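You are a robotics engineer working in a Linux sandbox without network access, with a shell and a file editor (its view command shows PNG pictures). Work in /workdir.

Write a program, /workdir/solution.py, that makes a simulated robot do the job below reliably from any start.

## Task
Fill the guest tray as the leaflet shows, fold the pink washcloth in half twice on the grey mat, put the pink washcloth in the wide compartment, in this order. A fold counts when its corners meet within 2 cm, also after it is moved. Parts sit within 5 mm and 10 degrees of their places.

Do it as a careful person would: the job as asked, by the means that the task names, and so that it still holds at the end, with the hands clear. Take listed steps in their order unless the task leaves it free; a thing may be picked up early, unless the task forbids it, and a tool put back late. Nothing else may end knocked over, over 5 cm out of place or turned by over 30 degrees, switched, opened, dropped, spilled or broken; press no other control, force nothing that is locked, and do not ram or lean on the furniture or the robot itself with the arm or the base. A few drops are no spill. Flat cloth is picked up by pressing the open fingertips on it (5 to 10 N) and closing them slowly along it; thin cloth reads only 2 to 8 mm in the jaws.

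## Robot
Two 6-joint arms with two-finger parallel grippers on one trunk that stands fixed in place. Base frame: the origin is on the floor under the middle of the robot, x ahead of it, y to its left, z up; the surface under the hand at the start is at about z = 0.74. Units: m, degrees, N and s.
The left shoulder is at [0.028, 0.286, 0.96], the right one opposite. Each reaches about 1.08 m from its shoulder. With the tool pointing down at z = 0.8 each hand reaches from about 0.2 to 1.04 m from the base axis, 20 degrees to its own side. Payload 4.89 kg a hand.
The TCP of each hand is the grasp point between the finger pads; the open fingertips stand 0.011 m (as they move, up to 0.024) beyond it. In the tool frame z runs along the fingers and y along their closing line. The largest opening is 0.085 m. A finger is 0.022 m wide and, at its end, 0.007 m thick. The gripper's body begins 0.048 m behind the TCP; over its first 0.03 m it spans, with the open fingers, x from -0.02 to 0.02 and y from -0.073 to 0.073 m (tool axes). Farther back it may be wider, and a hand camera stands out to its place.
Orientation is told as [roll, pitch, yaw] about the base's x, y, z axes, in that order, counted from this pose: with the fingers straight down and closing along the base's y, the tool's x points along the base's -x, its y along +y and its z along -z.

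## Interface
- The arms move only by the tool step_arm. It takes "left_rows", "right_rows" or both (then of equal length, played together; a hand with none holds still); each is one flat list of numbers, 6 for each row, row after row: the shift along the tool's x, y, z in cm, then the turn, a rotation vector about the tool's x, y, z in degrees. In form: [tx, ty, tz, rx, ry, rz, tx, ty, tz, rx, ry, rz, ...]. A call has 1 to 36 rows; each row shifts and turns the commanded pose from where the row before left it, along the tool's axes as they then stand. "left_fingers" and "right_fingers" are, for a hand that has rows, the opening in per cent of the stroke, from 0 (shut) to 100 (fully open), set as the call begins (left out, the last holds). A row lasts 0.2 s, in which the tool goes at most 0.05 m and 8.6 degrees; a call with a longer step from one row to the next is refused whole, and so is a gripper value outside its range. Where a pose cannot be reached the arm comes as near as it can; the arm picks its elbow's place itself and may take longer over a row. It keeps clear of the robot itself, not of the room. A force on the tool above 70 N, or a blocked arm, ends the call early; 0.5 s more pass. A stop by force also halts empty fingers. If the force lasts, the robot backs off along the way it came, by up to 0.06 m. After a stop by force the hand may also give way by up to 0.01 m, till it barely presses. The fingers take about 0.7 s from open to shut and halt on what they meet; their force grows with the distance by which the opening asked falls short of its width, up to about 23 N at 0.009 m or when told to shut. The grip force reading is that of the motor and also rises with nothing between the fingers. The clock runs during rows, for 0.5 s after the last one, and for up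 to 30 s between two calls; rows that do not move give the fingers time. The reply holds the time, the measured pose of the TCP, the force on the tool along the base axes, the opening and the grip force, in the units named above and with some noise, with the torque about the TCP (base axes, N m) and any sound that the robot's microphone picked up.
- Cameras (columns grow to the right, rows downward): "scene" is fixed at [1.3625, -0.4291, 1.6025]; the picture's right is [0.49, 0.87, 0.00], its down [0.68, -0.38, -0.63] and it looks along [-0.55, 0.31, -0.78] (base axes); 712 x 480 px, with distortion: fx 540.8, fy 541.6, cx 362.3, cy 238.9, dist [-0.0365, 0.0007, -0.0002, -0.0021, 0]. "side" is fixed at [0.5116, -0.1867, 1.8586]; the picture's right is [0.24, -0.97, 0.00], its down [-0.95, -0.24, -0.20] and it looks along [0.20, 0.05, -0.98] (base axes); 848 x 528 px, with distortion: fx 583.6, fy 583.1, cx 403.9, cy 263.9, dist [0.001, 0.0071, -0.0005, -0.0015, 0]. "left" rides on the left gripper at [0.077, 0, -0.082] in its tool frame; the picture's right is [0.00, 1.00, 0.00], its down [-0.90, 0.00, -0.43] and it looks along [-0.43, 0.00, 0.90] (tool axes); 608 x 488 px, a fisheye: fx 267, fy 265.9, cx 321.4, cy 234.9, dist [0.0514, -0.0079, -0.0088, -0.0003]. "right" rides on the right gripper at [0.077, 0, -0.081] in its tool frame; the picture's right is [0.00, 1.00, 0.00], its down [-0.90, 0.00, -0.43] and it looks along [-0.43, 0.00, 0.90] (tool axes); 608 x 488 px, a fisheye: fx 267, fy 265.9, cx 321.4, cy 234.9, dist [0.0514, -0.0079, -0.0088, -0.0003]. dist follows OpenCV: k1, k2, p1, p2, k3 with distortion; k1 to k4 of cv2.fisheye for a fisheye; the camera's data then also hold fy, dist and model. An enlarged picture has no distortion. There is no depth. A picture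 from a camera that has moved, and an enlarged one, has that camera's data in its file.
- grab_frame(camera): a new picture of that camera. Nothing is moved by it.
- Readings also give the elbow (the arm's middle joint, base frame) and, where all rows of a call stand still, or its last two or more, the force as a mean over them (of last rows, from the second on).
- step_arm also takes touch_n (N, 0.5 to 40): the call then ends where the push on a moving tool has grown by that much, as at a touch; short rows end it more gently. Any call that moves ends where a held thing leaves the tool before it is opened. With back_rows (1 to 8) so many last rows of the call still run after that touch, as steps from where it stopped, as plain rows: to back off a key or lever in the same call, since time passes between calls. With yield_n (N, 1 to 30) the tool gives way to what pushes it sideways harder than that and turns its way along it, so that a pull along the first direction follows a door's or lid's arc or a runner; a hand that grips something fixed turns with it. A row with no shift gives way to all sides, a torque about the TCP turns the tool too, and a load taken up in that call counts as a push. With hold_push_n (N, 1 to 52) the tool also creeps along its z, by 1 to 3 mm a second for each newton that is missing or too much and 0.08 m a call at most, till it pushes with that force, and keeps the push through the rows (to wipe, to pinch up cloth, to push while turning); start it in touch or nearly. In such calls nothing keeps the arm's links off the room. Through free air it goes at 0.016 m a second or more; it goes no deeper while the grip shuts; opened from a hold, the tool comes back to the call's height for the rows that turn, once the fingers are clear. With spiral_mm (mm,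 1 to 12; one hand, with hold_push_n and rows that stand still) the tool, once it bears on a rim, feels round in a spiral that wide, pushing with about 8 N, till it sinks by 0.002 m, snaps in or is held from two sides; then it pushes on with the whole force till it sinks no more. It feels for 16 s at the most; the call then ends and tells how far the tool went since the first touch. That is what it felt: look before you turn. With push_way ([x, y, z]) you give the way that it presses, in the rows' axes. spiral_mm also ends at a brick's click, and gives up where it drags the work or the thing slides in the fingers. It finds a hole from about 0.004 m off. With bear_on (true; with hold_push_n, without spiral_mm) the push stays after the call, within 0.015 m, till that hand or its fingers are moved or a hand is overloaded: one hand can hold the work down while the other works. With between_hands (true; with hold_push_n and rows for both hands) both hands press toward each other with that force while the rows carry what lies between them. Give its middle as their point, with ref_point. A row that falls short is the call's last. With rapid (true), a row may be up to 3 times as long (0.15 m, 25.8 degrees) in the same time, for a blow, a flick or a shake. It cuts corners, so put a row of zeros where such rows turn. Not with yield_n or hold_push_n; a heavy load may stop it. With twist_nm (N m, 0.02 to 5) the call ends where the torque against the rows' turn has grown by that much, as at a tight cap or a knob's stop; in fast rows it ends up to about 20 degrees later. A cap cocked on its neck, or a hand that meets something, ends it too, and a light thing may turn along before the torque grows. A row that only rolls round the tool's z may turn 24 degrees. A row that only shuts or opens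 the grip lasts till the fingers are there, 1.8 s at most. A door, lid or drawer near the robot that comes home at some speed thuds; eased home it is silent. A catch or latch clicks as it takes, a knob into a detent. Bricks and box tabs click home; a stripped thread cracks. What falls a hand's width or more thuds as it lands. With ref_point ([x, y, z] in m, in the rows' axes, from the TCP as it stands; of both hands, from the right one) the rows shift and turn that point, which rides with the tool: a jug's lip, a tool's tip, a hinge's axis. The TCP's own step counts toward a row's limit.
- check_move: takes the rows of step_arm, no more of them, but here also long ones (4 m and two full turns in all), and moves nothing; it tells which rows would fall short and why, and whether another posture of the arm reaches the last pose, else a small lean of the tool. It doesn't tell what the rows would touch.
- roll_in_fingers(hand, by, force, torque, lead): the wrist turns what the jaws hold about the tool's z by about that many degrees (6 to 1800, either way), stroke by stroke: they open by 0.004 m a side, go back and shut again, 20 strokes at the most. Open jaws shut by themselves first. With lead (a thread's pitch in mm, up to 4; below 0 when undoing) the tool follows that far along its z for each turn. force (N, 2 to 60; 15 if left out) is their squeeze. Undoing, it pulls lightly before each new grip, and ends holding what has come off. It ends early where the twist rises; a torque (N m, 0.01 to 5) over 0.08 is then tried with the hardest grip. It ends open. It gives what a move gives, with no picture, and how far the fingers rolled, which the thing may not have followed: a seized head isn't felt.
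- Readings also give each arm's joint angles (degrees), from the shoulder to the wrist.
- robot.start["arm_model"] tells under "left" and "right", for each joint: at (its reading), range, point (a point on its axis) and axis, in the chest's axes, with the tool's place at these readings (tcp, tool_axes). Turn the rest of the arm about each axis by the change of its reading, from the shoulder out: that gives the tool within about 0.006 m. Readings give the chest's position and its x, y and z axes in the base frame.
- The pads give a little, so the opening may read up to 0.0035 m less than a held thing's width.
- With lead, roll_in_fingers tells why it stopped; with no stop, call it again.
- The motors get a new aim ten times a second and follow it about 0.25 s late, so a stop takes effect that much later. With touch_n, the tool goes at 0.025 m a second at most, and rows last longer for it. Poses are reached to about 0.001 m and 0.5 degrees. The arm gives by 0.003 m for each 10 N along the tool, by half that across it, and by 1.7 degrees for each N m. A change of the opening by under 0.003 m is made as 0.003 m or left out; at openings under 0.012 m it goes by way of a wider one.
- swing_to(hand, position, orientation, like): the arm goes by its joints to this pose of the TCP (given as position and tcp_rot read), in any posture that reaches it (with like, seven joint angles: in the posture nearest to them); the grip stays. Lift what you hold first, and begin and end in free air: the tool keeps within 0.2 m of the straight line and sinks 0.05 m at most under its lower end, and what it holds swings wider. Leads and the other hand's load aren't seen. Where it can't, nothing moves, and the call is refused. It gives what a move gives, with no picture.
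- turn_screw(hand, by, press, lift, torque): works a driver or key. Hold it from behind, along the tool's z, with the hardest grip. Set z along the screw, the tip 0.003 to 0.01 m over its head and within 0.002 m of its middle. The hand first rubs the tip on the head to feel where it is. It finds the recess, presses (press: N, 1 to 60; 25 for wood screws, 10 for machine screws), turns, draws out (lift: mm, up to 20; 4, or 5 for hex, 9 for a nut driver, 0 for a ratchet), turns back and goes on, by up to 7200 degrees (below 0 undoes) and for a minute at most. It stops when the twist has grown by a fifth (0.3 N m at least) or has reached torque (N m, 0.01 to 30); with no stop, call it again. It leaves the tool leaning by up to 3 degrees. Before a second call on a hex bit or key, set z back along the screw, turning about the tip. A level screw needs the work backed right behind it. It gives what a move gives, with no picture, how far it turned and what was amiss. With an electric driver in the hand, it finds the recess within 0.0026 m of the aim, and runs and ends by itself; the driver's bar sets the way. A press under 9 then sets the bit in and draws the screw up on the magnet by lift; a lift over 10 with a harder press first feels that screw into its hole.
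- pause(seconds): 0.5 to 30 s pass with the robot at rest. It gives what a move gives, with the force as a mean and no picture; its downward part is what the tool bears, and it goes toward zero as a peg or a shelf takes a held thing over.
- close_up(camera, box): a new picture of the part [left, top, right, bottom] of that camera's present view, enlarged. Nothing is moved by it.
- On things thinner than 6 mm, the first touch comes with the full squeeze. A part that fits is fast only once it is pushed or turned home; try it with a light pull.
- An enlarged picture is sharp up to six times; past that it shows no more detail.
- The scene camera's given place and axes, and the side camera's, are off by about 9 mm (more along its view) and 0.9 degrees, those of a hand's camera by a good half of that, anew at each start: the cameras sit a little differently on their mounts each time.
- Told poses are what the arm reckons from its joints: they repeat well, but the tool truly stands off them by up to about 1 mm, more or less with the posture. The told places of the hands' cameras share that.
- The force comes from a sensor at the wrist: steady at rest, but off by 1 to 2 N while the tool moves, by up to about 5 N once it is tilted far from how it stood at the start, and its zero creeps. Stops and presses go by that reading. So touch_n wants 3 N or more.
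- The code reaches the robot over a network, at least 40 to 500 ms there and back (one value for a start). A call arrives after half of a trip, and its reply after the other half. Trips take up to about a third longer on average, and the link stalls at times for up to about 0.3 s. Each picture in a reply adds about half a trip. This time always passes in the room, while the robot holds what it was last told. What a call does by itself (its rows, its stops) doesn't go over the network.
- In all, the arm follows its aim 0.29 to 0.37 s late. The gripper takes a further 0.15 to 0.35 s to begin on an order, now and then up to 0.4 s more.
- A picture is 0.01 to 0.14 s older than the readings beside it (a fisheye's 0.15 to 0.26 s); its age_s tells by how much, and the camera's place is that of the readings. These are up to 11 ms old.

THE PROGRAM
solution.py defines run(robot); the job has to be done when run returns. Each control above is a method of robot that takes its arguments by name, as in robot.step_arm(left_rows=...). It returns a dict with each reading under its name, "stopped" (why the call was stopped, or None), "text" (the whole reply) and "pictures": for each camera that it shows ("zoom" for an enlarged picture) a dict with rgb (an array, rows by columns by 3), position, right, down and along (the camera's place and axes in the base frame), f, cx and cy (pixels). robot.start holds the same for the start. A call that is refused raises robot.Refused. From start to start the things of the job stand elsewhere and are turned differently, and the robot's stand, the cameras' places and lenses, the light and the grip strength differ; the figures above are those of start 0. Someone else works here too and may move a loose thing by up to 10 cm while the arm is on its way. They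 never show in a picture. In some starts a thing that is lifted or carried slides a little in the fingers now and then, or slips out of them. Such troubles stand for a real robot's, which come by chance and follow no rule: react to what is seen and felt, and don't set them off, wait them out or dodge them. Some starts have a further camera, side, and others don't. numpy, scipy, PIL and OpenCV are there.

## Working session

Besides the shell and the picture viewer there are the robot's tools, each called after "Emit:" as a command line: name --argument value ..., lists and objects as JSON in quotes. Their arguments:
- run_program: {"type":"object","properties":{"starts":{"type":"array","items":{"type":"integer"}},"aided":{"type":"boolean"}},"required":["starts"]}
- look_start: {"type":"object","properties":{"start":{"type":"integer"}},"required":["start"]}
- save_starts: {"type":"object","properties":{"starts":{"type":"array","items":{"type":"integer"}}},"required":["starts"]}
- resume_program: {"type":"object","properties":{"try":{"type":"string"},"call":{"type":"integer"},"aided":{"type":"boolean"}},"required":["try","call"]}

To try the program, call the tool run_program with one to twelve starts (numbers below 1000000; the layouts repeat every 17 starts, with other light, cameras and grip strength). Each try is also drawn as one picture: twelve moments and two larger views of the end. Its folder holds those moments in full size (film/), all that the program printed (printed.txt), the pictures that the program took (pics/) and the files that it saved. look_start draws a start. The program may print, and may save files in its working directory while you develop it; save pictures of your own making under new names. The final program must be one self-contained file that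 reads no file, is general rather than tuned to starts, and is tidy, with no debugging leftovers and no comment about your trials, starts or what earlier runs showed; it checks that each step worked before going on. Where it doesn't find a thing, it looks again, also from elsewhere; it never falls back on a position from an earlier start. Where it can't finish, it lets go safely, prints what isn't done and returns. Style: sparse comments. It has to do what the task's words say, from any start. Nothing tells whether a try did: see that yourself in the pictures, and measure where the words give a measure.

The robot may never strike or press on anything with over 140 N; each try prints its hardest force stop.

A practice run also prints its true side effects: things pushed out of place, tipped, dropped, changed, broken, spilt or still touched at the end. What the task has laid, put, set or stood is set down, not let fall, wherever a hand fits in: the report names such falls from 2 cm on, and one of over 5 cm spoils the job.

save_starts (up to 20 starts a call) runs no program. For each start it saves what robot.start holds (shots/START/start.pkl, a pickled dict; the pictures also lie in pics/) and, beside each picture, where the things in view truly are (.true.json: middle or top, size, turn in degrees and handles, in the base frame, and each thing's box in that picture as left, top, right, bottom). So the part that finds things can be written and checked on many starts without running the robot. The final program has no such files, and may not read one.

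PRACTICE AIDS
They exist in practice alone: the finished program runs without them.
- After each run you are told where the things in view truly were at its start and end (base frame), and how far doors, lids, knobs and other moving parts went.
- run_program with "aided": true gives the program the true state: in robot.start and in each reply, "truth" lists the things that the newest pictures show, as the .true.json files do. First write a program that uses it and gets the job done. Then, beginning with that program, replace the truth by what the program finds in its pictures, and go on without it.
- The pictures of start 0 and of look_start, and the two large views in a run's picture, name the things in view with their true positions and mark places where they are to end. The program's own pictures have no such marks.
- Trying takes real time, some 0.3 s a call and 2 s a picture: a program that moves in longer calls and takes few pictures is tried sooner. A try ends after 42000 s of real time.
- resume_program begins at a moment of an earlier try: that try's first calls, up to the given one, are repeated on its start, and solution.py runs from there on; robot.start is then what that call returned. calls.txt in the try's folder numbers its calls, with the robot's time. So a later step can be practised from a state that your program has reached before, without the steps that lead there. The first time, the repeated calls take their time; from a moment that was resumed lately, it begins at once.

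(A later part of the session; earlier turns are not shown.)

Emit:
run_program --starts '[2210,2212,2213,2215,2216,2218,2220,2222,2223,2226]' --aided true

```text
start 2210: the program ran to its end; ended at 858 s after 365 calls; force stops 0; side effects: none; picture: runs/035_start2210/film.png
truly, at the start (base frame, m): guest tray middle [0.858, -0.238, 0.754], turned -85.0 degrees; travel shampoo bottle middle [0.651, -0.009, 0.781], turned -52.0 degrees; travel conditioner bottle middle [0.677, 0.077, 0.781], turned -32.0 degrees; travel lotion bottle middle [0.656, 0.23, 0.781], turned 52.0 degrees; nail brush middle [0.667, -0.343, 0.754], turned 1.0 degrees; lip balm middle [0.647, 0.177, 0.768], turned 144.0 degrees; rinsing cup middle [0.676, -0.083, 0.778], turned -66.0 degrees; soap dish middle [0.657, -0.162, 0.751], turned -89.0 degrees; guest soap middle [0.679, -0.251, 0.751], turned -96.0 degrees; cup lid middle [0.762, -0.518, 0.753], turned -50.0 degrees; pink washcloth middle [0.881, 0.135, 0.746], its own corners [[0.737, 0.261, 0.746], [0.753, 0.001, 0.746], [1.015, 0.013, 0.746], [1.0, 0.273, 0.746]], 100% lying open; grey mat top [0.885, 0.145, 0.743], turned -90.0 degrees; wide compartment top [0.852, -0.162, 0.746], turned -85.0 degrees
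truly, at the end (base frame, m): guest tray middle [0.854, -0.24, 0.754], turned -86.0 degrees; travel shampoo bottle middle [0.928, -0.289, 0.787], turned -123.0 degrees; travel conditioner bottle middle [0.931, -0.336, 0.787], turned -118.0 degrees; travel lotion bottle middle [0.934, -0.384, 0.787], turned 11.0 degrees; nail brush middle [0.878, -0.318, 0.76], turned -86.0 degrees; lip balm middle [0.883, -0.389, 0.774], turned 103.0 degrees; rinsing cup middle [0.807, -0.306, 0.784], turned 118.0 degrees; soap dish middle [0.812, -0.383, 0.757], turned -86.0 degrees; guest soap middle [0.795, -0.235, 0.757], turned -89.0 degrees; cup lid middle [0.807, -0.306, 0.828], turned -30.0 degrees; pink washcloth middle [0.881, 0.135, 0.746], its own corners [[0.737, 0.261, 0.746], [0.753, 0.001, 0.746], [1.015, 0.013, 0.746], [1.0, 0.273, 0.746]], 100% lying open; grey mat top [0.885, 0.145, 0.743], turned -90.0 degrees; wide compartment top [0.849, -0.165, 0.746], turned -86.0 degrees; leaflet middle [1.159, -0.202, 0.873], turned -89.0 degrees
[66] soap dish lies (131 -56) foot 20 tilt 0 -> home
[89] guest soap lies (-18 -50) foot 6 tilt 90 -> found
LA: the guest soap is not where it was
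[104] guest soap lies (-18 -50) foot 6 tilt 90 -> found
LA: the guest soap is not where it was
[119] guest soap lies (-18 -50) foot 6 tilt 90 -> found
LA: the guest soap is not where it was
[134] guest soap lies (-18 -50) foot 6 tilt 90 -> found
LA: the guest soap is not where it was
GAVE UP too many searches for guest soap
[181] rinsing cup lies (77 -59) foot 0 tilt 40 -> found
LA: the hand met something beside the rinsing cup
[229] t553 tray moved 0.706 err -2.2  0.3  0.0 yaw 2.0 lean 0.0/0 z 0.74
[231] t556 tray moved 0.625 err  9.3 -17.4 -0.0 yaw -0.3 lean 0.0/0 z 0.74
[249] t588 tray moved 0.731 err -0.2 -1.5  0.0 yaw -0.5 lean 0.0/0 z 0.74
[307] shampoo bottle lies (-148 -26) foot 6 tilt 0 -> found
[343] soap dish lies (138 -53) foot 6 tilt 11 -> found
real 1948 s, calls 365

start 2212: the program ran to its end; ended at 705 s after 302 calls; force stops 0; side effects: none; picture: runs/035_start2212/film.png
truly, at the start (base frame, m): guest tray middle [0.912, -0.295, 0.754], turned -91.0 degrees; travel shampoo bottle middle [0.699, 0.065, 0.781], turned 146.0 degrees; travel conditioner bottle middle [0.733, -0.054, 0.781], turned -156.0 degrees; travel lotion bottle middle [0.725, 0.156, 0.781], turned -86.0 degrees; nail brush middle [0.744, -0.363, 0.754], turned 8.0 degrees; lip balm middle [0.713, 0.219, 0.768], turned 100.0 degrees; rinsing cup middle [0.743, -0.118, 0.778], turned -89.0 degrees; soap dish middle [0.708, -0.212, 0.751], turned -17.0 degrees; guest soap middle [0.733, -0.295, 0.751], turned -93.0 degrees; cup lid middle [0.743, -0.487, 0.753], turned 163.0 degrees; pink washcloth middle [0.943, 0.105, 0.746], its own corners [[0.803, 0.234, 0.746], [0.811, -0.025, 0.746], [1.074, -0.02, 0.746], [1.065, 0.24, 0.746]], 100%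 lying open; grey mat top [0.935, 0.095, 0.743], turned -90.0 degrees; wide compartment top [0.913, -0.219, 0.746], turned -91.0 degrees
truly, at the end (base frame, m): guest tray middle [0.912, -0.295, 0.754], turned -91.0 degrees; travel shampoo bottle middle [0.981, -0.35, 0.787], turned 85.0 degrees; travel conditioner bottle middle [0.98, -0.397, 0.787], turned 142.0 degrees; travel lotion bottle middle [0.98, -0.445, 0.787], turned -132.0 degrees; nail brush middle [0.929, -0.375, 0.76], turned -91.0 degrees; lip balm middle [0.927, -0.447, 0.774], turned 54.0 degrees; rinsing cup middle [0.858, -0.357, 0.784], turned -104.0 degrees; soap dish middle [0.755, -0.21, 0.767], turned 1.0 degrees; guest soap middle [0.733, -0.295, 0.751], turned -93.0 degrees; cup lid middle [0.857, -0.36, 0.832], turned 145.0 degrees; pink washcloth middle [0.943, 0.105, 0.746], its own corners [[0.803, 0.234, 0.746], [0.811, -0.025, 0.746], [1.074, -0.02, 0.746], [1.065, 0.24, 0.746]], 100% lying open; grey mat top [0.935, 0.095, 0.743], turned -90.0 degrees; wide compartment top [0.913, -0.219, 0.746], turned -91.0 degrees; leaflet middle [1.219, -0.253, 0.873], turned -94.0 degrees
[31] nail brush lies (71 -31) foot 20 tilt 0 -> found
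[74] soap dish lies (-82 -159) foot 0 tilt 90 -> LOST
GAVE UP the soap dish was not found
[154] cup lid lies (64 -52) foot 72 tilt 11 -> found
LA: the cup lid is not where it was
[178] cup lid lies (65 -53) foot 72 tilt 11 -> found
LA: the cup lid is not where it was
[211] cup lid lies (64 -53) foot 72 tilt 11 -> found
LA: the cup lid is not where it was
GAVE UP the cup lid could not be put in its place
real 1633 s, calls 302

start 2213: the program ran to its end; ended at 685 s after 301 calls; force stops 0; side effects: none; picture: runs/035_start2213/film.png
truly, at the start (base frame, m): guest tray middle [0.887, -0.214, 0.754], turned -85.0 degrees; travel shampoo bottle middle [0.684, 0.388, 0.781], turned -66.0 degrees; travel conditioner bottle middle [0.645, 0.064, 0.781], turned 146.0 degrees; travel lotion bottle middle [0.67, 0.205, 0.781], turned 159.0 degrees; nail brush middle [0.677, -0.27, 0.754], turned -8.0 degrees; lip balm middle [0.736, -0.003, 0.768], turned -51.0 degrees; rinsing cup middle [0.655, -0.021, 0.778], turned 2.0 degrees; soap dish middle [0.704, -0.108, 0.751], turned 167.0 degrees; guest soap middle [0.671, -0.199, 0.751], turned -67.0 degrees; cup lid middle [0.682, -0.395, 0.753], turned 88.0 degrees; pink washcloth middle [0.887, 0.194, 0.746], its own corners [[0.746, 0.323, 0.746], [0.756, 0.063, 0.746], [1.019, 0.069, 0.746], [1.009, 0.329, 0.746]], 100% lying open; grey mat top [0.885, 0.195, 0.743], turned -90.0 degrees; wide compartment top [0.88, -0.139, 0.746], turned -85.0 degrees
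truly, at the end (base frame, m): guest tray middle [0.887, -0.216, 0.754], turned -85.0 degrees; travel shampoo bottle middle [0.962, -0.262, 0.787], turned 172.0 degrees; travel conditioner bottle middle [0.966, -0.31, 0.787], turned 58.0 degrees; travel lotion bottle middle [0.969, -0.358, 0.787], turned 119.0 degrees; nail brush middle [0.912, -0.293, 0.76], turned -85.0 degrees; lip balm middle [0.917, -0.364, 0.774], turned -76.0 degrees; rinsing cup middle [0.84, -0.282, 0.784], turned -23.0 degrees; soap dish middle [0.847, -0.358, 0.757], turned -85.0 degrees; guest soap middle [0.847, -0.357, 0.769], turned -85.0 degrees; cup lid middle [0.841, -0.282, 0.828], turned 108.0 degrees; pink washcloth middle [0.887, 0.194, 0.746], its own corners [[0.746, 0.323, 0.746], [0.756, 0.063, 0.746], [1.019, 0.069, 0.746], [1.009, 0.329, 0.746]], 100% lying open; grey mat top [0.885, 0.195, 0.743], turned -90.0 degrees; wide compartment top [0.88, -0.14, 0.746], turned -85.0 degrees; leaflet middle [1.17, -0.11, 0.873], turned -90.0 degrees
[31] nail brush lies (56 -60) foot 20 tilt 0 -> found
[74] soap dish lies (-55 -54) foot 6 tilt 0 -> found
[208] conditioner bottle lies (-82 -14) foot 6 tilt 0 -> found
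[268] shampoo bottle lies (-118 20) foot 6 tilt 0 -> found
real 1557 s, calls 301

start 2215: the program ran to its end; ended at 781 s after 328 calls; force stops 0; side effects: none; picture: runs/035_start2215/film.png
truly, at the start (base frame, m): guest tray middle [0.899, -0.142, 0.754], turned -95.0 degrees; travel shampoo bottle middle [0.62, 0.081, 0.781], turned 170.0 degrees; travel conditioner bottle middle [0.685, 0.252, 0.781], turned -160.0 degrees; travel lotion bottle middle [0.665, 0.334, 0.781], turned -143.0 degrees; nail brush middle [0.709, -0.239, 0.754], turned 166.0 degrees; lip balm middle [0.691, 0.161, 0.768], turned -87.0 degrees; rinsing cup middle [0.72, 0.041, 0.778], turned 69.0 degrees; soap dish middle [0.675, -0.063, 0.751], turned -66.0 degrees; guest soap middle [0.698, -0.149, 0.751], turned -107.0 degrees; cup lid middle [0.646, -0.421, 0.753], turned -72.0 degrees; pink washcloth middle [0.896, 0.231, 0.746], its own corners [[0.754, 0.359, 0.746], [0.766, 0.099, 0.746], [1.028, 0.107, 0.746], [1.017, 0.367, 0.746]], 100% lying open; grey mat top [0.885, 0.245, 0.743], turned -90.0 degrees; wide compartment top [0.905, -0.067, 0.746], turned -95.0 degrees
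truly, at the end (base frame, m): guest tray middle [0.899, -0.142, 0.754], turned -95.0 degrees; travel shampoo bottle middle [0.964, -0.202, 0.787], turned -148.0 degrees; travel conditioner bottle middle [0.961, -0.248, 0.787], turned 150.0 degrees; travel lotion bottle middle [0.957, -0.296, 0.787], turned 150.0 degrees; nail brush middle [0.904, -0.224, 0.774], turned 90.0 degrees; lip balm middle [0.905, -0.294, 0.774], turned -121.0 degrees; rinsing cup middle [0.842, -0.202, 0.784], turned 9.0 degrees; soap dish middle [0.836, -0.276, 0.757], turned -94.0 degrees; guest soap middle [0.835, -0.276, 0.769], turned -95.0 degrees; cup lid middle [0.84, -0.204, 0.832], turned -62.0 degrees; pink washcloth middle [0.896, 0.231, 0.746], its own corners [[0.754, 0.359, 0.746], [0.766, 0.099, 0.746], [1.028, 0.107, 0.746], [1.017, 0.367, 0.746]], 100% lying open; grey mat top [0.885, 0.245, 0.743], turned -90.0 degrees; wide compartment top [0.905, -0.067, 0.746], turned -95.0 degrees; leaflet middle [1.148, -0.13, 0.873], turned -89.0 degrees
[31] nail brush lies (82 12) foot 20 tilt 0 -> home
[108] rinsing cup lies (-174 -79) foot 28 tilt 0 -> found
[151] cup lid lies (67 -51) foot 70 tilt 13 -> found
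LA: the cup lid is not where it was
[175] cup lid lies (68 -52) foot 69 tilt 14 -> found
LA: the cup lid is not where it was
[208] cup lid lies (67 -52) foot 70 tilt 13 -> found
LA: the cup lid is not where it was
GAVE UP the cup lid could not be put in its place
[255] lotion bottle lies (-71 -51) foot 6 tilt 0 -> found
[323] t762 tray moved 0.351 err -0.2  0.5 -1.1 yaw 0.3 lean 0.0/0 z 0.74
[327] t778 tray moved 0.523 err -1.3  1.0 -1.6 yaw 0.6 lean 0.0/0 z 0.74
real 1785 s, calls 328

start 2216: the program ran to its end; ended at 607 s after 261 calls; force stops 0; side effects: none; picture: runs/035_start2216/film.png
truly, at the start (base frame, m): guest tray middle [0.903, -0.168, 0.754], turned -89.0 degrees; travel shampoo bottle middle [0.635, 0.109, 0.781], turned 11.0 degrees; travel conditioner bottle middle [0.649, 0.305, 0.781], turned 51.0 degrees; travel lotion bottle middle [0.628, 0.188, 0.781], turned 84.0 degrees; nail brush middle [0.734, -0.388, 0.754], turned 104.0 degrees; lip balm middle [0.699, 0.299, 0.768], turned 80.0 degrees; rinsing cup middle [0.616, -0.003, 0.778], turned -45.0 degrees; soap dish middle [0.73, -0.058, 0.751], turned -68.0 degrees; guest soap middle [0.651, -0.206, 0.751], turned -17.0 degrees; cup lid middle [0.742, -0.25, 0.753], turned 84.0 degrees; pink washcloth middle [0.887, 0.194, 0.746], its own corners [[0.746, 0.323, 0.746], [0.756, 0.063, 0.746], [1.019, 0.069, 0.746], [1.009, 0.329, 0.746]], 100% lying open; grey mat top [0.885, 0.195, 0.743], turned -90.0 degrees; wide compartment top [0.902, -0.092, 0.746], turned -89.0 degrees
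truly, at the end (base frame, m): guest tray middle [0.903, -0.169, 0.754], turned -89.0 degrees; travel shampoo bottle middle [0.973, -0.221, 0.787], turned -65.0 degrees; travel conditioner bottle middle [0.975, -0.269, 0.787], turned -143.0 degrees; travel lotion bottle middle [0.976, -0.316, 0.787], turned 40.0 degrees; nail brush middle [0.923, -0.248, 0.76], turned 91.0 degrees; lip balm middle [0.924, -0.319, 0.774], turned 51.0 degrees; rinsing cup middle [0.852, -0.233, 0.784], turned -59.0 degrees; soap dish middle [0.853, -0.307, 0.757], turned -90.0 degrees; guest soap middle [0.856, -0.308, 0.769], turned -90.0 degrees; cup lid middle [0.853, -0.232, 0.828], turned 81.0 degrees; pink washcloth middle [0.887, 0.194, 0.746], its own corners [[0.746, 0.323, 0.746], [0.756, 0.063, 0.746], [1.019, 0.069, 0.746], [1.009, 0.329, 0.746]], 100% lying open; grey mat top [0.885, 0.195, 0.743], turned -90.0 degrees; wide compartment top [0.902, -0.093, 0.746], turned -89.0 degrees; leaflet middle [1.146, -0.162, 0.873], turned -93.0 degrees
[67] guest soap lies (139 -48) foot 18 tilt 0 -> home
[127] cup lid lies (63 -51) foot 73 tilt 0 -> home
[168] conditioner bottle lies (-50 19) foot 4 tilt 90 -> found
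[228] shampoo bottle lies (-77 -16) foot 6 tilt 0 -> found
real 1396 s, calls 261

start 2218: the program ran to its end; ended at 630 s after 295 calls; force stops 0; side effects: none; picture: runs/035_start2218/film.png
truly, at the start (base frame, m): guest tray middle [0.918, -0.223, 0.754], turned -92.0 degrees; travel shampoo bottle middle [0.621, 0.12, 0.781], turned 113.0 degrees; travel conditioner bottle middle [0.627, 0.25, 0.781], turned -33.0 degrees; travel lotion bottle middle [0.68, 0.143, 0.781], turned 32.0 degrees; nail brush middle [0.683, -0.293, 0.754], turned -7.0 degrees; lip balm middle [0.787, 0.379, 0.768], turned 23.0 degrees; rinsing cup middle [0.655, 0.028, 0.778], turned -124.0 degrees; soap dish middle [0.71, -0.08, 0.751], turned -65.0 degrees; guest soap middle [0.678, -0.185, 0.751], turned -71.0 degrees; cup lid middle [0.742, -0.428, 0.753], turned -1.0 degrees; pink washcloth middle [0.884, 0.182, 0.746], its own corners [[0.745, 0.312, 0.746], [0.751, 0.053, 0.746], [1.014, 0.056, 0.746], [1.007, 0.316, 0.746]], 100% lying open; grey mat top [0.885, 0.195, 0.743], turned -90.0 degrees; wide compartment top [0.92, -0.147, 0.746], turned -92.0 degrees
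truly, at the end (base frame, m): guest tray middle [0.917, -0.223, 0.754], turned -92.0 degrees; travel shampoo bottle middle [1.0, -0.299, 0.778], turned 43.0 degrees; travel conditioner bottle middle [0.984, -0.326, 0.787], turned 171.0 degrees; travel lotion bottle middle [0.983, -0.374, 0.787], turned 1.0 degrees; nail brush middle [0.933, -0.302, 0.76], turned -91.0 degrees; lip balm middle [0.931, -0.373, 0.774], turned -83.0 degrees; rinsing cup middle [0.863, -0.284, 0.784], turned -156.0 degrees; soap dish middle [0.86, -0.359, 0.757], turned -92.0 degrees; guest soap middle [0.86, -0.358, 0.769], turned -92.0 degrees; cup lid middle [0.864, -0.284, 0.828], turned -20.0 degrees; pink washcloth middle [0.884, 0.182, 0.746], its own corners [[0.745, 0.312, 0.746], [0.751, 0.053, 0.746], [1.014, 0.056, 0.746], [1.007, 0.316, 0.746]], 100% lying open; grey mat top [0.885, 0.195, 0.743], turned -90.0 degrees; wide compartment top [0.92, -0.147, 0.746], turned -92.0 degrees; leaflet middle [1.15, -0.106, 0.873], turned -89.0 degrees
[49] soap dish lies (-75 -69) foot 6 tilt 18 -> found
[163] cup lid lies (309 -91) foot 0 tilt 0 -> found
[218] conditioner bottle lies (-4 20) foot 6 tilt 0 -> found
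[261] shampoo bottle lies (73 85) foot 8 tilt 75 -> LOST
GAVE UP the shampoo bottle was not found
real 1428 s, calls 295

start 2220: the program ran to its end; ended at 659 s after 307 calls; force stops 0; side effects: none; picture: runs/035_start2220/film.png
truly, at the start (base frame, m): guest tray middle [0.843, -0.342, 0.754], turned 88.0 degrees; travel shampoo bottle middle [0.65, 0.13, 0.781], turned 52.0 degrees; travel conditioner bottle middle [0.863, -0.012, 0.781], turned -127.0 degrees; travel lotion bottle middle [0.81, -0.08, 0.781], turned 118.0 degrees; nail brush middle [0.689, -0.009, 0.754], turned 6.0 degrees; lip balm middle [0.678, 0.304, 0.768], turned -77.0 degrees; rinsing cup middle [0.939, -0.09, 0.778], turned 139.0 degrees; soap dish middle [0.675, -0.087, 0.751], turned 15.0 degrees; guest soap middle [0.678, -0.205, 0.751], turned -70.0 degrees; cup lid middle [0.673, -0.333, 0.753], turned -33.0 degrees; pink washcloth middle [0.894, 0.201, 0.746], its own corners [[0.749, 0.325, 0.746], [0.767, 0.066, 0.746], [1.029, 0.081, 0.746], [1.011, 0.34, 0.746]], 100% lying open; grey mat top [0.885, 0.195, 0.743], turned -90.0 degrees; wide compartment top [0.841, -0.418, 0.746], turned 88.0 degrees
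truly, at the end (base frame, m): guest tray middle [0.844, -0.342, 0.754], turned 88.0 degrees; travel shampoo bottle middle [0.776, -0.286, 0.787], turned 96.0 degrees; travel conditioner bottle middle [0.775, -0.239, 0.787], turned -137.0 degrees; travel lotion bottle middle [0.805, -0.233, 0.775], turned -1.0 degrees; nail brush middle [0.829, -0.264, 0.761], turned -92.0 degrees; lip balm middle [0.83, -0.191, 0.774], turned -109.0 degrees; rinsing cup middle [0.897, -0.281, 0.784], turned 122.0 degrees; soap dish middle [0.901, -0.206, 0.757], turned 88.0 degrees; guest soap middle [0.9, -0.206, 0.769], turned -92.0 degrees; cup lid middle [0.897, -0.281, 0.828], turned 15.0 degrees; pink washcloth middle [0.894, 0.201, 0.746], its own corners [[0.749, 0.325, 0.746], [0.767, 0.066, 0.746], [1.029, 0.081, 0.746], [1.011, 0.34, 0.746]], 100% lying open; grey mat top [0.885, 0.195, 0.743], turned -90.0 degrees; wide compartment top [0.841, -0.418, 0.746], turned 88.0 degrees; leaflet middle [1.11, -0.213, 0.873], turned -90.0 degrees
[31] nail brush lies (124 35) foot 20 tilt 0 -> found
LA: the nail brush is not where it was
[46] nail brush lies (124 35) foot 20 tilt 0 -> found
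[89] soap dish lies (138 -52) foot 6 tilt 0 -> home
[166] cup lid lies (-146 61) foot 6 tilt 0 -> found
[209] lotion bottle lies (104 51) foot 18 tilt 90 -> found
GAVE UP no way was found to take the lotion bottle
Putting the conditioner bottle down again: the right hand did not get where it was sent
LA: the right hand did not get where it was sent
[242] conditioner bottle lies (102 187) foot -6 tilt 90 -> found
real 1541 s, calls 307

start 2222: the program ran to its end; ended at 628 s after 277 calls; force stops 0; side effects: none; picture: runs/035_start2222/film.png
truly, at the start (base frame, m): guest tray middle [0.904, -0.24, 0.754], turned 87.0 degrees; travel shampoo bottle middle [0.729, 0.015, 0.781], turned 75.0 degrees; travel conditioner bottle middle [0.713, 0.155, 0.781], turned -139.0 degrees; travel lotion bottle middle [0.691, 0.259, 0.781], turned 101.0 degrees; nail brush middle [0.739, -0.349, 0.754], turned -94.0 degrees; lip balm middle [0.747, 0.061, 0.768], turned 113.0 degrees; rinsing cup middle [0.713, -0.072, 0.778], turned -101.0 degrees; soap dish middle [0.712, -0.166, 0.751], turned -95.0 degrees; guest soap middle [0.709, -0.245, 0.751], turned -101.0 degrees; cup lid middle [0.821, -0.528, 0.753], turned -152.0 degrees; pink washcloth middle [0.937, 0.144, 0.746], its own corners [[0.796, 0.273, 0.746], [0.806, 0.013, 0.746], [1.069, 0.019, 0.746], [1.059, 0.279, 0.746]], 100% lying open; grey mat top [0.935, 0.145, 0.743], turned -90.0 degrees; wide compartment top [0.9, -0.315, 0.746], turned 87.0 degrees
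truly, at the end (base frame, m): guest tray middle [0.904, -0.24, 0.754], turned 87.0 degrees; travel shampoo bottle middle [0.837, -0.182, 0.787], turned 70.0 degrees; travel conditioner bottle middle [0.839, -0.135, 0.787], turned -112.0 degrees; travel lotion bottle middle [0.842, -0.086, 0.787], turned 83.0 degrees; nail brush middle [0.889, -0.159, 0.76], turned -93.0 degrees; lip balm middle [0.895, -0.088, 0.774], turned 10.0 degrees; rinsing cup middle [0.959, -0.18, 0.784], turned -107.0 degrees; soap dish middle [0.963, -0.104, 0.757], turned 87.0 degrees; guest soap middle [0.963, -0.105, 0.769], turned -93.0 degrees; cup lid middle [0.959, -0.179, 0.828], turned -95.0 degrees; pink washcloth middle [0.937, 0.144, 0.746], its own corners [[0.796, 0.273, 0.746], [0.806, 0.013, 0.746], [1.069, 0.019, 0.746], [1.059, 0.279, 0.746]], 100% lying open; grey mat top [0.935, 0.145, 0.743], turned -90.0 degrees; wide compartment top [0.9, -0.315, 0.746], turned 87.0 degrees; leaflet middle [1.185, -0.246, 0.873], turned -84.0 degrees
[68] guest soap lies (-19 59) foot 6 tilt 20 -> found
[111] lip balm lies (229 80) foot -1 tilt 82 -> found
[167] rinsing cup lies (61 -51) foot 6 tilt 0 -> home
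[244] shampoo bottle lies (169 93) foot 28 tilt 0 -> found
real 1492 s, calls 277

start 2223: the program ran to its end; ended at 639 s after 277 calls; force stops 0; side effects: none; picture: runs/035_start2223/film.png
truly, at the start (base frame, m): guest tray middle [0.879, -0.186, 0.754], turned 86.0 degrees; travel shampoo bottle middle [0.655, 0.028, 0.781], turned -21.0 degrees; travel conditioner bottle middle [0.677, 0.214, 0.781], turned 115.0 degrees; travel lotion bottle middle [0.685, 0.121, 0.781], turned -25.0 degrees; nail brush middle [0.688, -0.291, 0.754], turned -2.0 degrees; lip balm middle [0.601, 0.148, 0.768], turned -22.0 degrees; rinsing cup middle [0.686, 0.33, 0.778], turned 170.0 degrees; soap dish middle [0.692, -0.073, 0.751], turned 90.0 degrees; guest soap middle [0.657, -0.192, 0.751], turned -116.0 degrees; cup lid middle [0.701, -0.394, 0.753], turned 170.0 degrees; pink washcloth middle [0.887, 0.194, 0.746], its own corners [[0.746, 0.323, 0.746], [0.756, 0.063, 0.746], [1.019, 0.069, 0.746], [1.009, 0.329, 0.746]], 100% lying open; grey mat top [0.885, 0.195, 0.743], turned -90.0 degrees; wide compartment top [0.874, -0.262, 0.746], turned 86.0 degrees
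truly, at the end (base frame, m): guest tray middle [0.879, -0.185, 0.754], turned 86.0 degrees; travel shampoo bottle middle [0.813, -0.126, 0.787], turned 20.0 degrees; travel conditioner bottle middle [0.817, -0.08, 0.787], turned 96.0 degrees; travel lotion bottle middle [0.82, -0.031, 0.787], turned -46.0 degrees; nail brush middle [0.866, -0.104, 0.76], turned 86.0 degrees; lip balm middle [0.869, -0.03, 0.775], turned 140.0 degrees; rinsing cup middle [0.879, -0.061, 0.802], turned 111.0 degrees; soap dish middle [0.941, -0.05, 0.757], turned 86.0 degrees; guest soap middle [0.943, -0.052, 0.769], turned -92.0 degrees; cup lid middle [0.701, -0.394, 0.753], turned 170.0 degrees; pink washcloth middle [0.887, 0.194, 0.746], its own corners [[0.746, 0.323, 0.746], [0.756, 0.063, 0.746], [1.019, 0.069, 0.746], [1.009, 0.329, 0.746]], 100% lying open; grey mat top [0.885, 0.195, 0.743], turned -90.0 degrees; wide compartment top [0.874, -0.261, 0.746], turned 86.0 degrees; leaflet middle [1.159, -0.183, 0.873], turned -83.0 degrees
[50] soap dish lies (98 138) foot 0 tilt 24 -> found
[71] t176 tray moved 0.980 err -1.1  1.2 -0.4 yaw -0.2 lean 0.0/0 z 0.74
[107] lip balm lies (125 57) foot 19 tilt 90 -> found
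[168] rinsing cup lies (121 8) foot 11 tilt 60 -> found
GAVE UP no way was found to take the rinsing cup
[243] lip balm lies (152 20) foot 6 tilt 10 -> LOST
GAVE UP the lip balm was not found
real 1525 s, calls 277

start 2226: the program ran to its end; ended at 771 s after 292 calls; force stops 0; side effects: none; picture: runs/035_start2226/film.png
truly, at the start (base frame, m): guest tray middle [0.897, -0.133, 0.754], turned -91.0 degrees; travel shampoo bottle middle [0.631, 0.213, 0.781], turned -97.0 degrees; travel conditioner bottle middle [0.687, 0.212, 0.781], turned -25.0 degrees; travel lotion bottle middle [0.675, 0.309, 0.781], turned -89.0 degrees; nail brush middle [0.677, -0.397, 0.754], turned 62.0 degrees; lip balm middle [0.646, 0.058, 0.768], turned -3.0 degrees; rinsing cup middle [0.705, 0.027, 0.778], turned -10.0 degrees; soap dish middle [0.655, -0.074, 0.751], turned 172.0 degrees; guest soap middle [0.729, -0.164, 0.751], turned -103.0 degrees; cup lid middle [0.665, -0.263, 0.753], turned -76.0 degrees; pink washcloth middle [0.894, 0.236, 0.746], its own corners [[0.754, 0.365, 0.746], [0.762, 0.106, 0.746], [1.025, 0.111, 0.746], [1.016, 0.371, 0.746]], 100% lying open; grey mat top [0.885, 0.245, 0.743], turned -90.0 degrees; wide compartment top [0.898, -0.057, 0.746], turned -91.0 degrees
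truly, at the end (base frame, m): guest tray middle [0.897, -0.133, 0.754], turned -91.0 degrees; travel shampoo bottle middle [0.966, -0.187, 0.787], turned -143.0 degrees; travel conditioner bottle middle [0.965, -0.235, 0.787], turned -101.0 degrees; travel lotion bottle middle [0.964, -0.283, 0.787], turned -135.0 degrees; nail brush middle [0.914, -0.211, 0.76], turned 89.0 degrees; lip balm middle [0.912, -0.284, 0.774], turned -73.0 degrees; rinsing cup middle [0.843, -0.195, 0.784], turned -52.0 degrees; soap dish middle [0.841, -0.27, 0.757], turned -91.0 degrees; guest soap middle [0.841, -0.269, 0.769], turned -91.0 degrees; cup lid middle [0.844, -0.195, 0.828], turned -78.0 degrees; pink washcloth middle [0.894, 0.236, 0.746], its own corners [[0.754, 0.365, 0.746], [0.762, 0.106, 0.746], [1.025, 0.111, 0.746], [1.016, 0.371, 0.746]], 100% lying open; grey mat top [0.885, 0.245, 0.743], turned -90.0 degrees; wide compartment top [0.898, -0.057, 0.746], turned -91.0 degrees; leaflet middle [1.18, -0.003, 0.873], turned -89.0 degrees
LA: the nail brush is not between the fingers
[27] t85 brush review 0.079 err -0.2  1.2  0.0 yaw -0.3 lean 0.0/0 z 0.74
[58] soap dish lies (60 -79) foot 17 tilt 10 -> found
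[101] guest soap lies (44 -64) foot 20 tilt 0 -> found
[144] lip balm lies (100 -4) foot 20 tilt 0 -> found
[187] rinsing cup lies (-21 -57) foot 6 tilt 0 -> found
real 1667 s, calls 292
```

```bash
cd /workdir && ls && wc -l src/*.py && cat final.sh
```

```text
a.txt
b.txt
bench.pkl
bench.py
c1.py
c2.py
c3.py
c4.py
c5.py
c6.py
c7.py
c8.py
cal.pkl
cal2.pkl
cal7.npy
cal7b.npy
cal7c.npy
cam0.py
cl.py
cl2.py
cl3.py
clib.py
data.py
dbg.py
dev.py
dev.sh
e1.py
e2.py
e3.py
e4.py
e40.py
e41.py
e42.py
e43.py
e5.py
ed.py
f1.py
f2tail.py
f3.py
f4tail.py
f5tail.py
final.sh
final_032.py
last.sh
lastlooks.pkl
lib0.py
m032.txt
m1.py
m10.py
m10_0.pkl
m10_1.pkl
m11.py
m12.py
m13.py
m14.py
m15.py
m16.py
m17.py
m18.py
m19.py
m2.py
m20.py
m21.py
m22.py
m23.py
m23_0.pkl
m23_1.pkl
m24.py
m3.py
m4.py
m5.py
m6.py
m7.py
m7_0.pkl
m7_1.pkl
m8.py
m9.py
meas.py
mk.sh
mock.py
mock2.py
mont.py
ov.py
p1.py
p2.py
paint.pkl
pics
q1.py
q2.py
q3.py
q4.npy
q4.py
rep.py
runs
s1.py
s2.py
sheet.py
shots
solution.py
src
src_032
src_old2
src_old3
src_old4
src_old5
src_old6
start0
t1.py
t10.py
t11.py
t12.py
t13.py
t2.py
t3.py
t4.py
t5.py
t6.py
t7.py
t8.py
t9.py
tmp.png
tr.py
unused.py
v
v1.py
x1.py
x2.py
x3.py
x4.py
x5.py
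xlib.py
z1.py
z2.py
  181 src/a_base.py
  233 src/b_things.py
  195 src/c_vision.py
   58 src/d_finding.py
  135 src/e_rig.py
  320 src/f_table.py
  321 src/g_parts.py
  272 src/h_cloth.py
   35 src/z_run.py
 1750 total
#!/bin/bash
# final build: sources without the note lines
cat src/[a-z]_*.py | grep -vE '^\s*note(_[a-z]+)?\(' > solution.py
python3 -c "compile(open('solution.py').read(),'s','exec')" && wc -l solution.py
grep -nE 'PRM|note[_(]|truth|open\(' solution.py
awk 'length>120{print FILENAME": "FNR": "length}' solution.py
```

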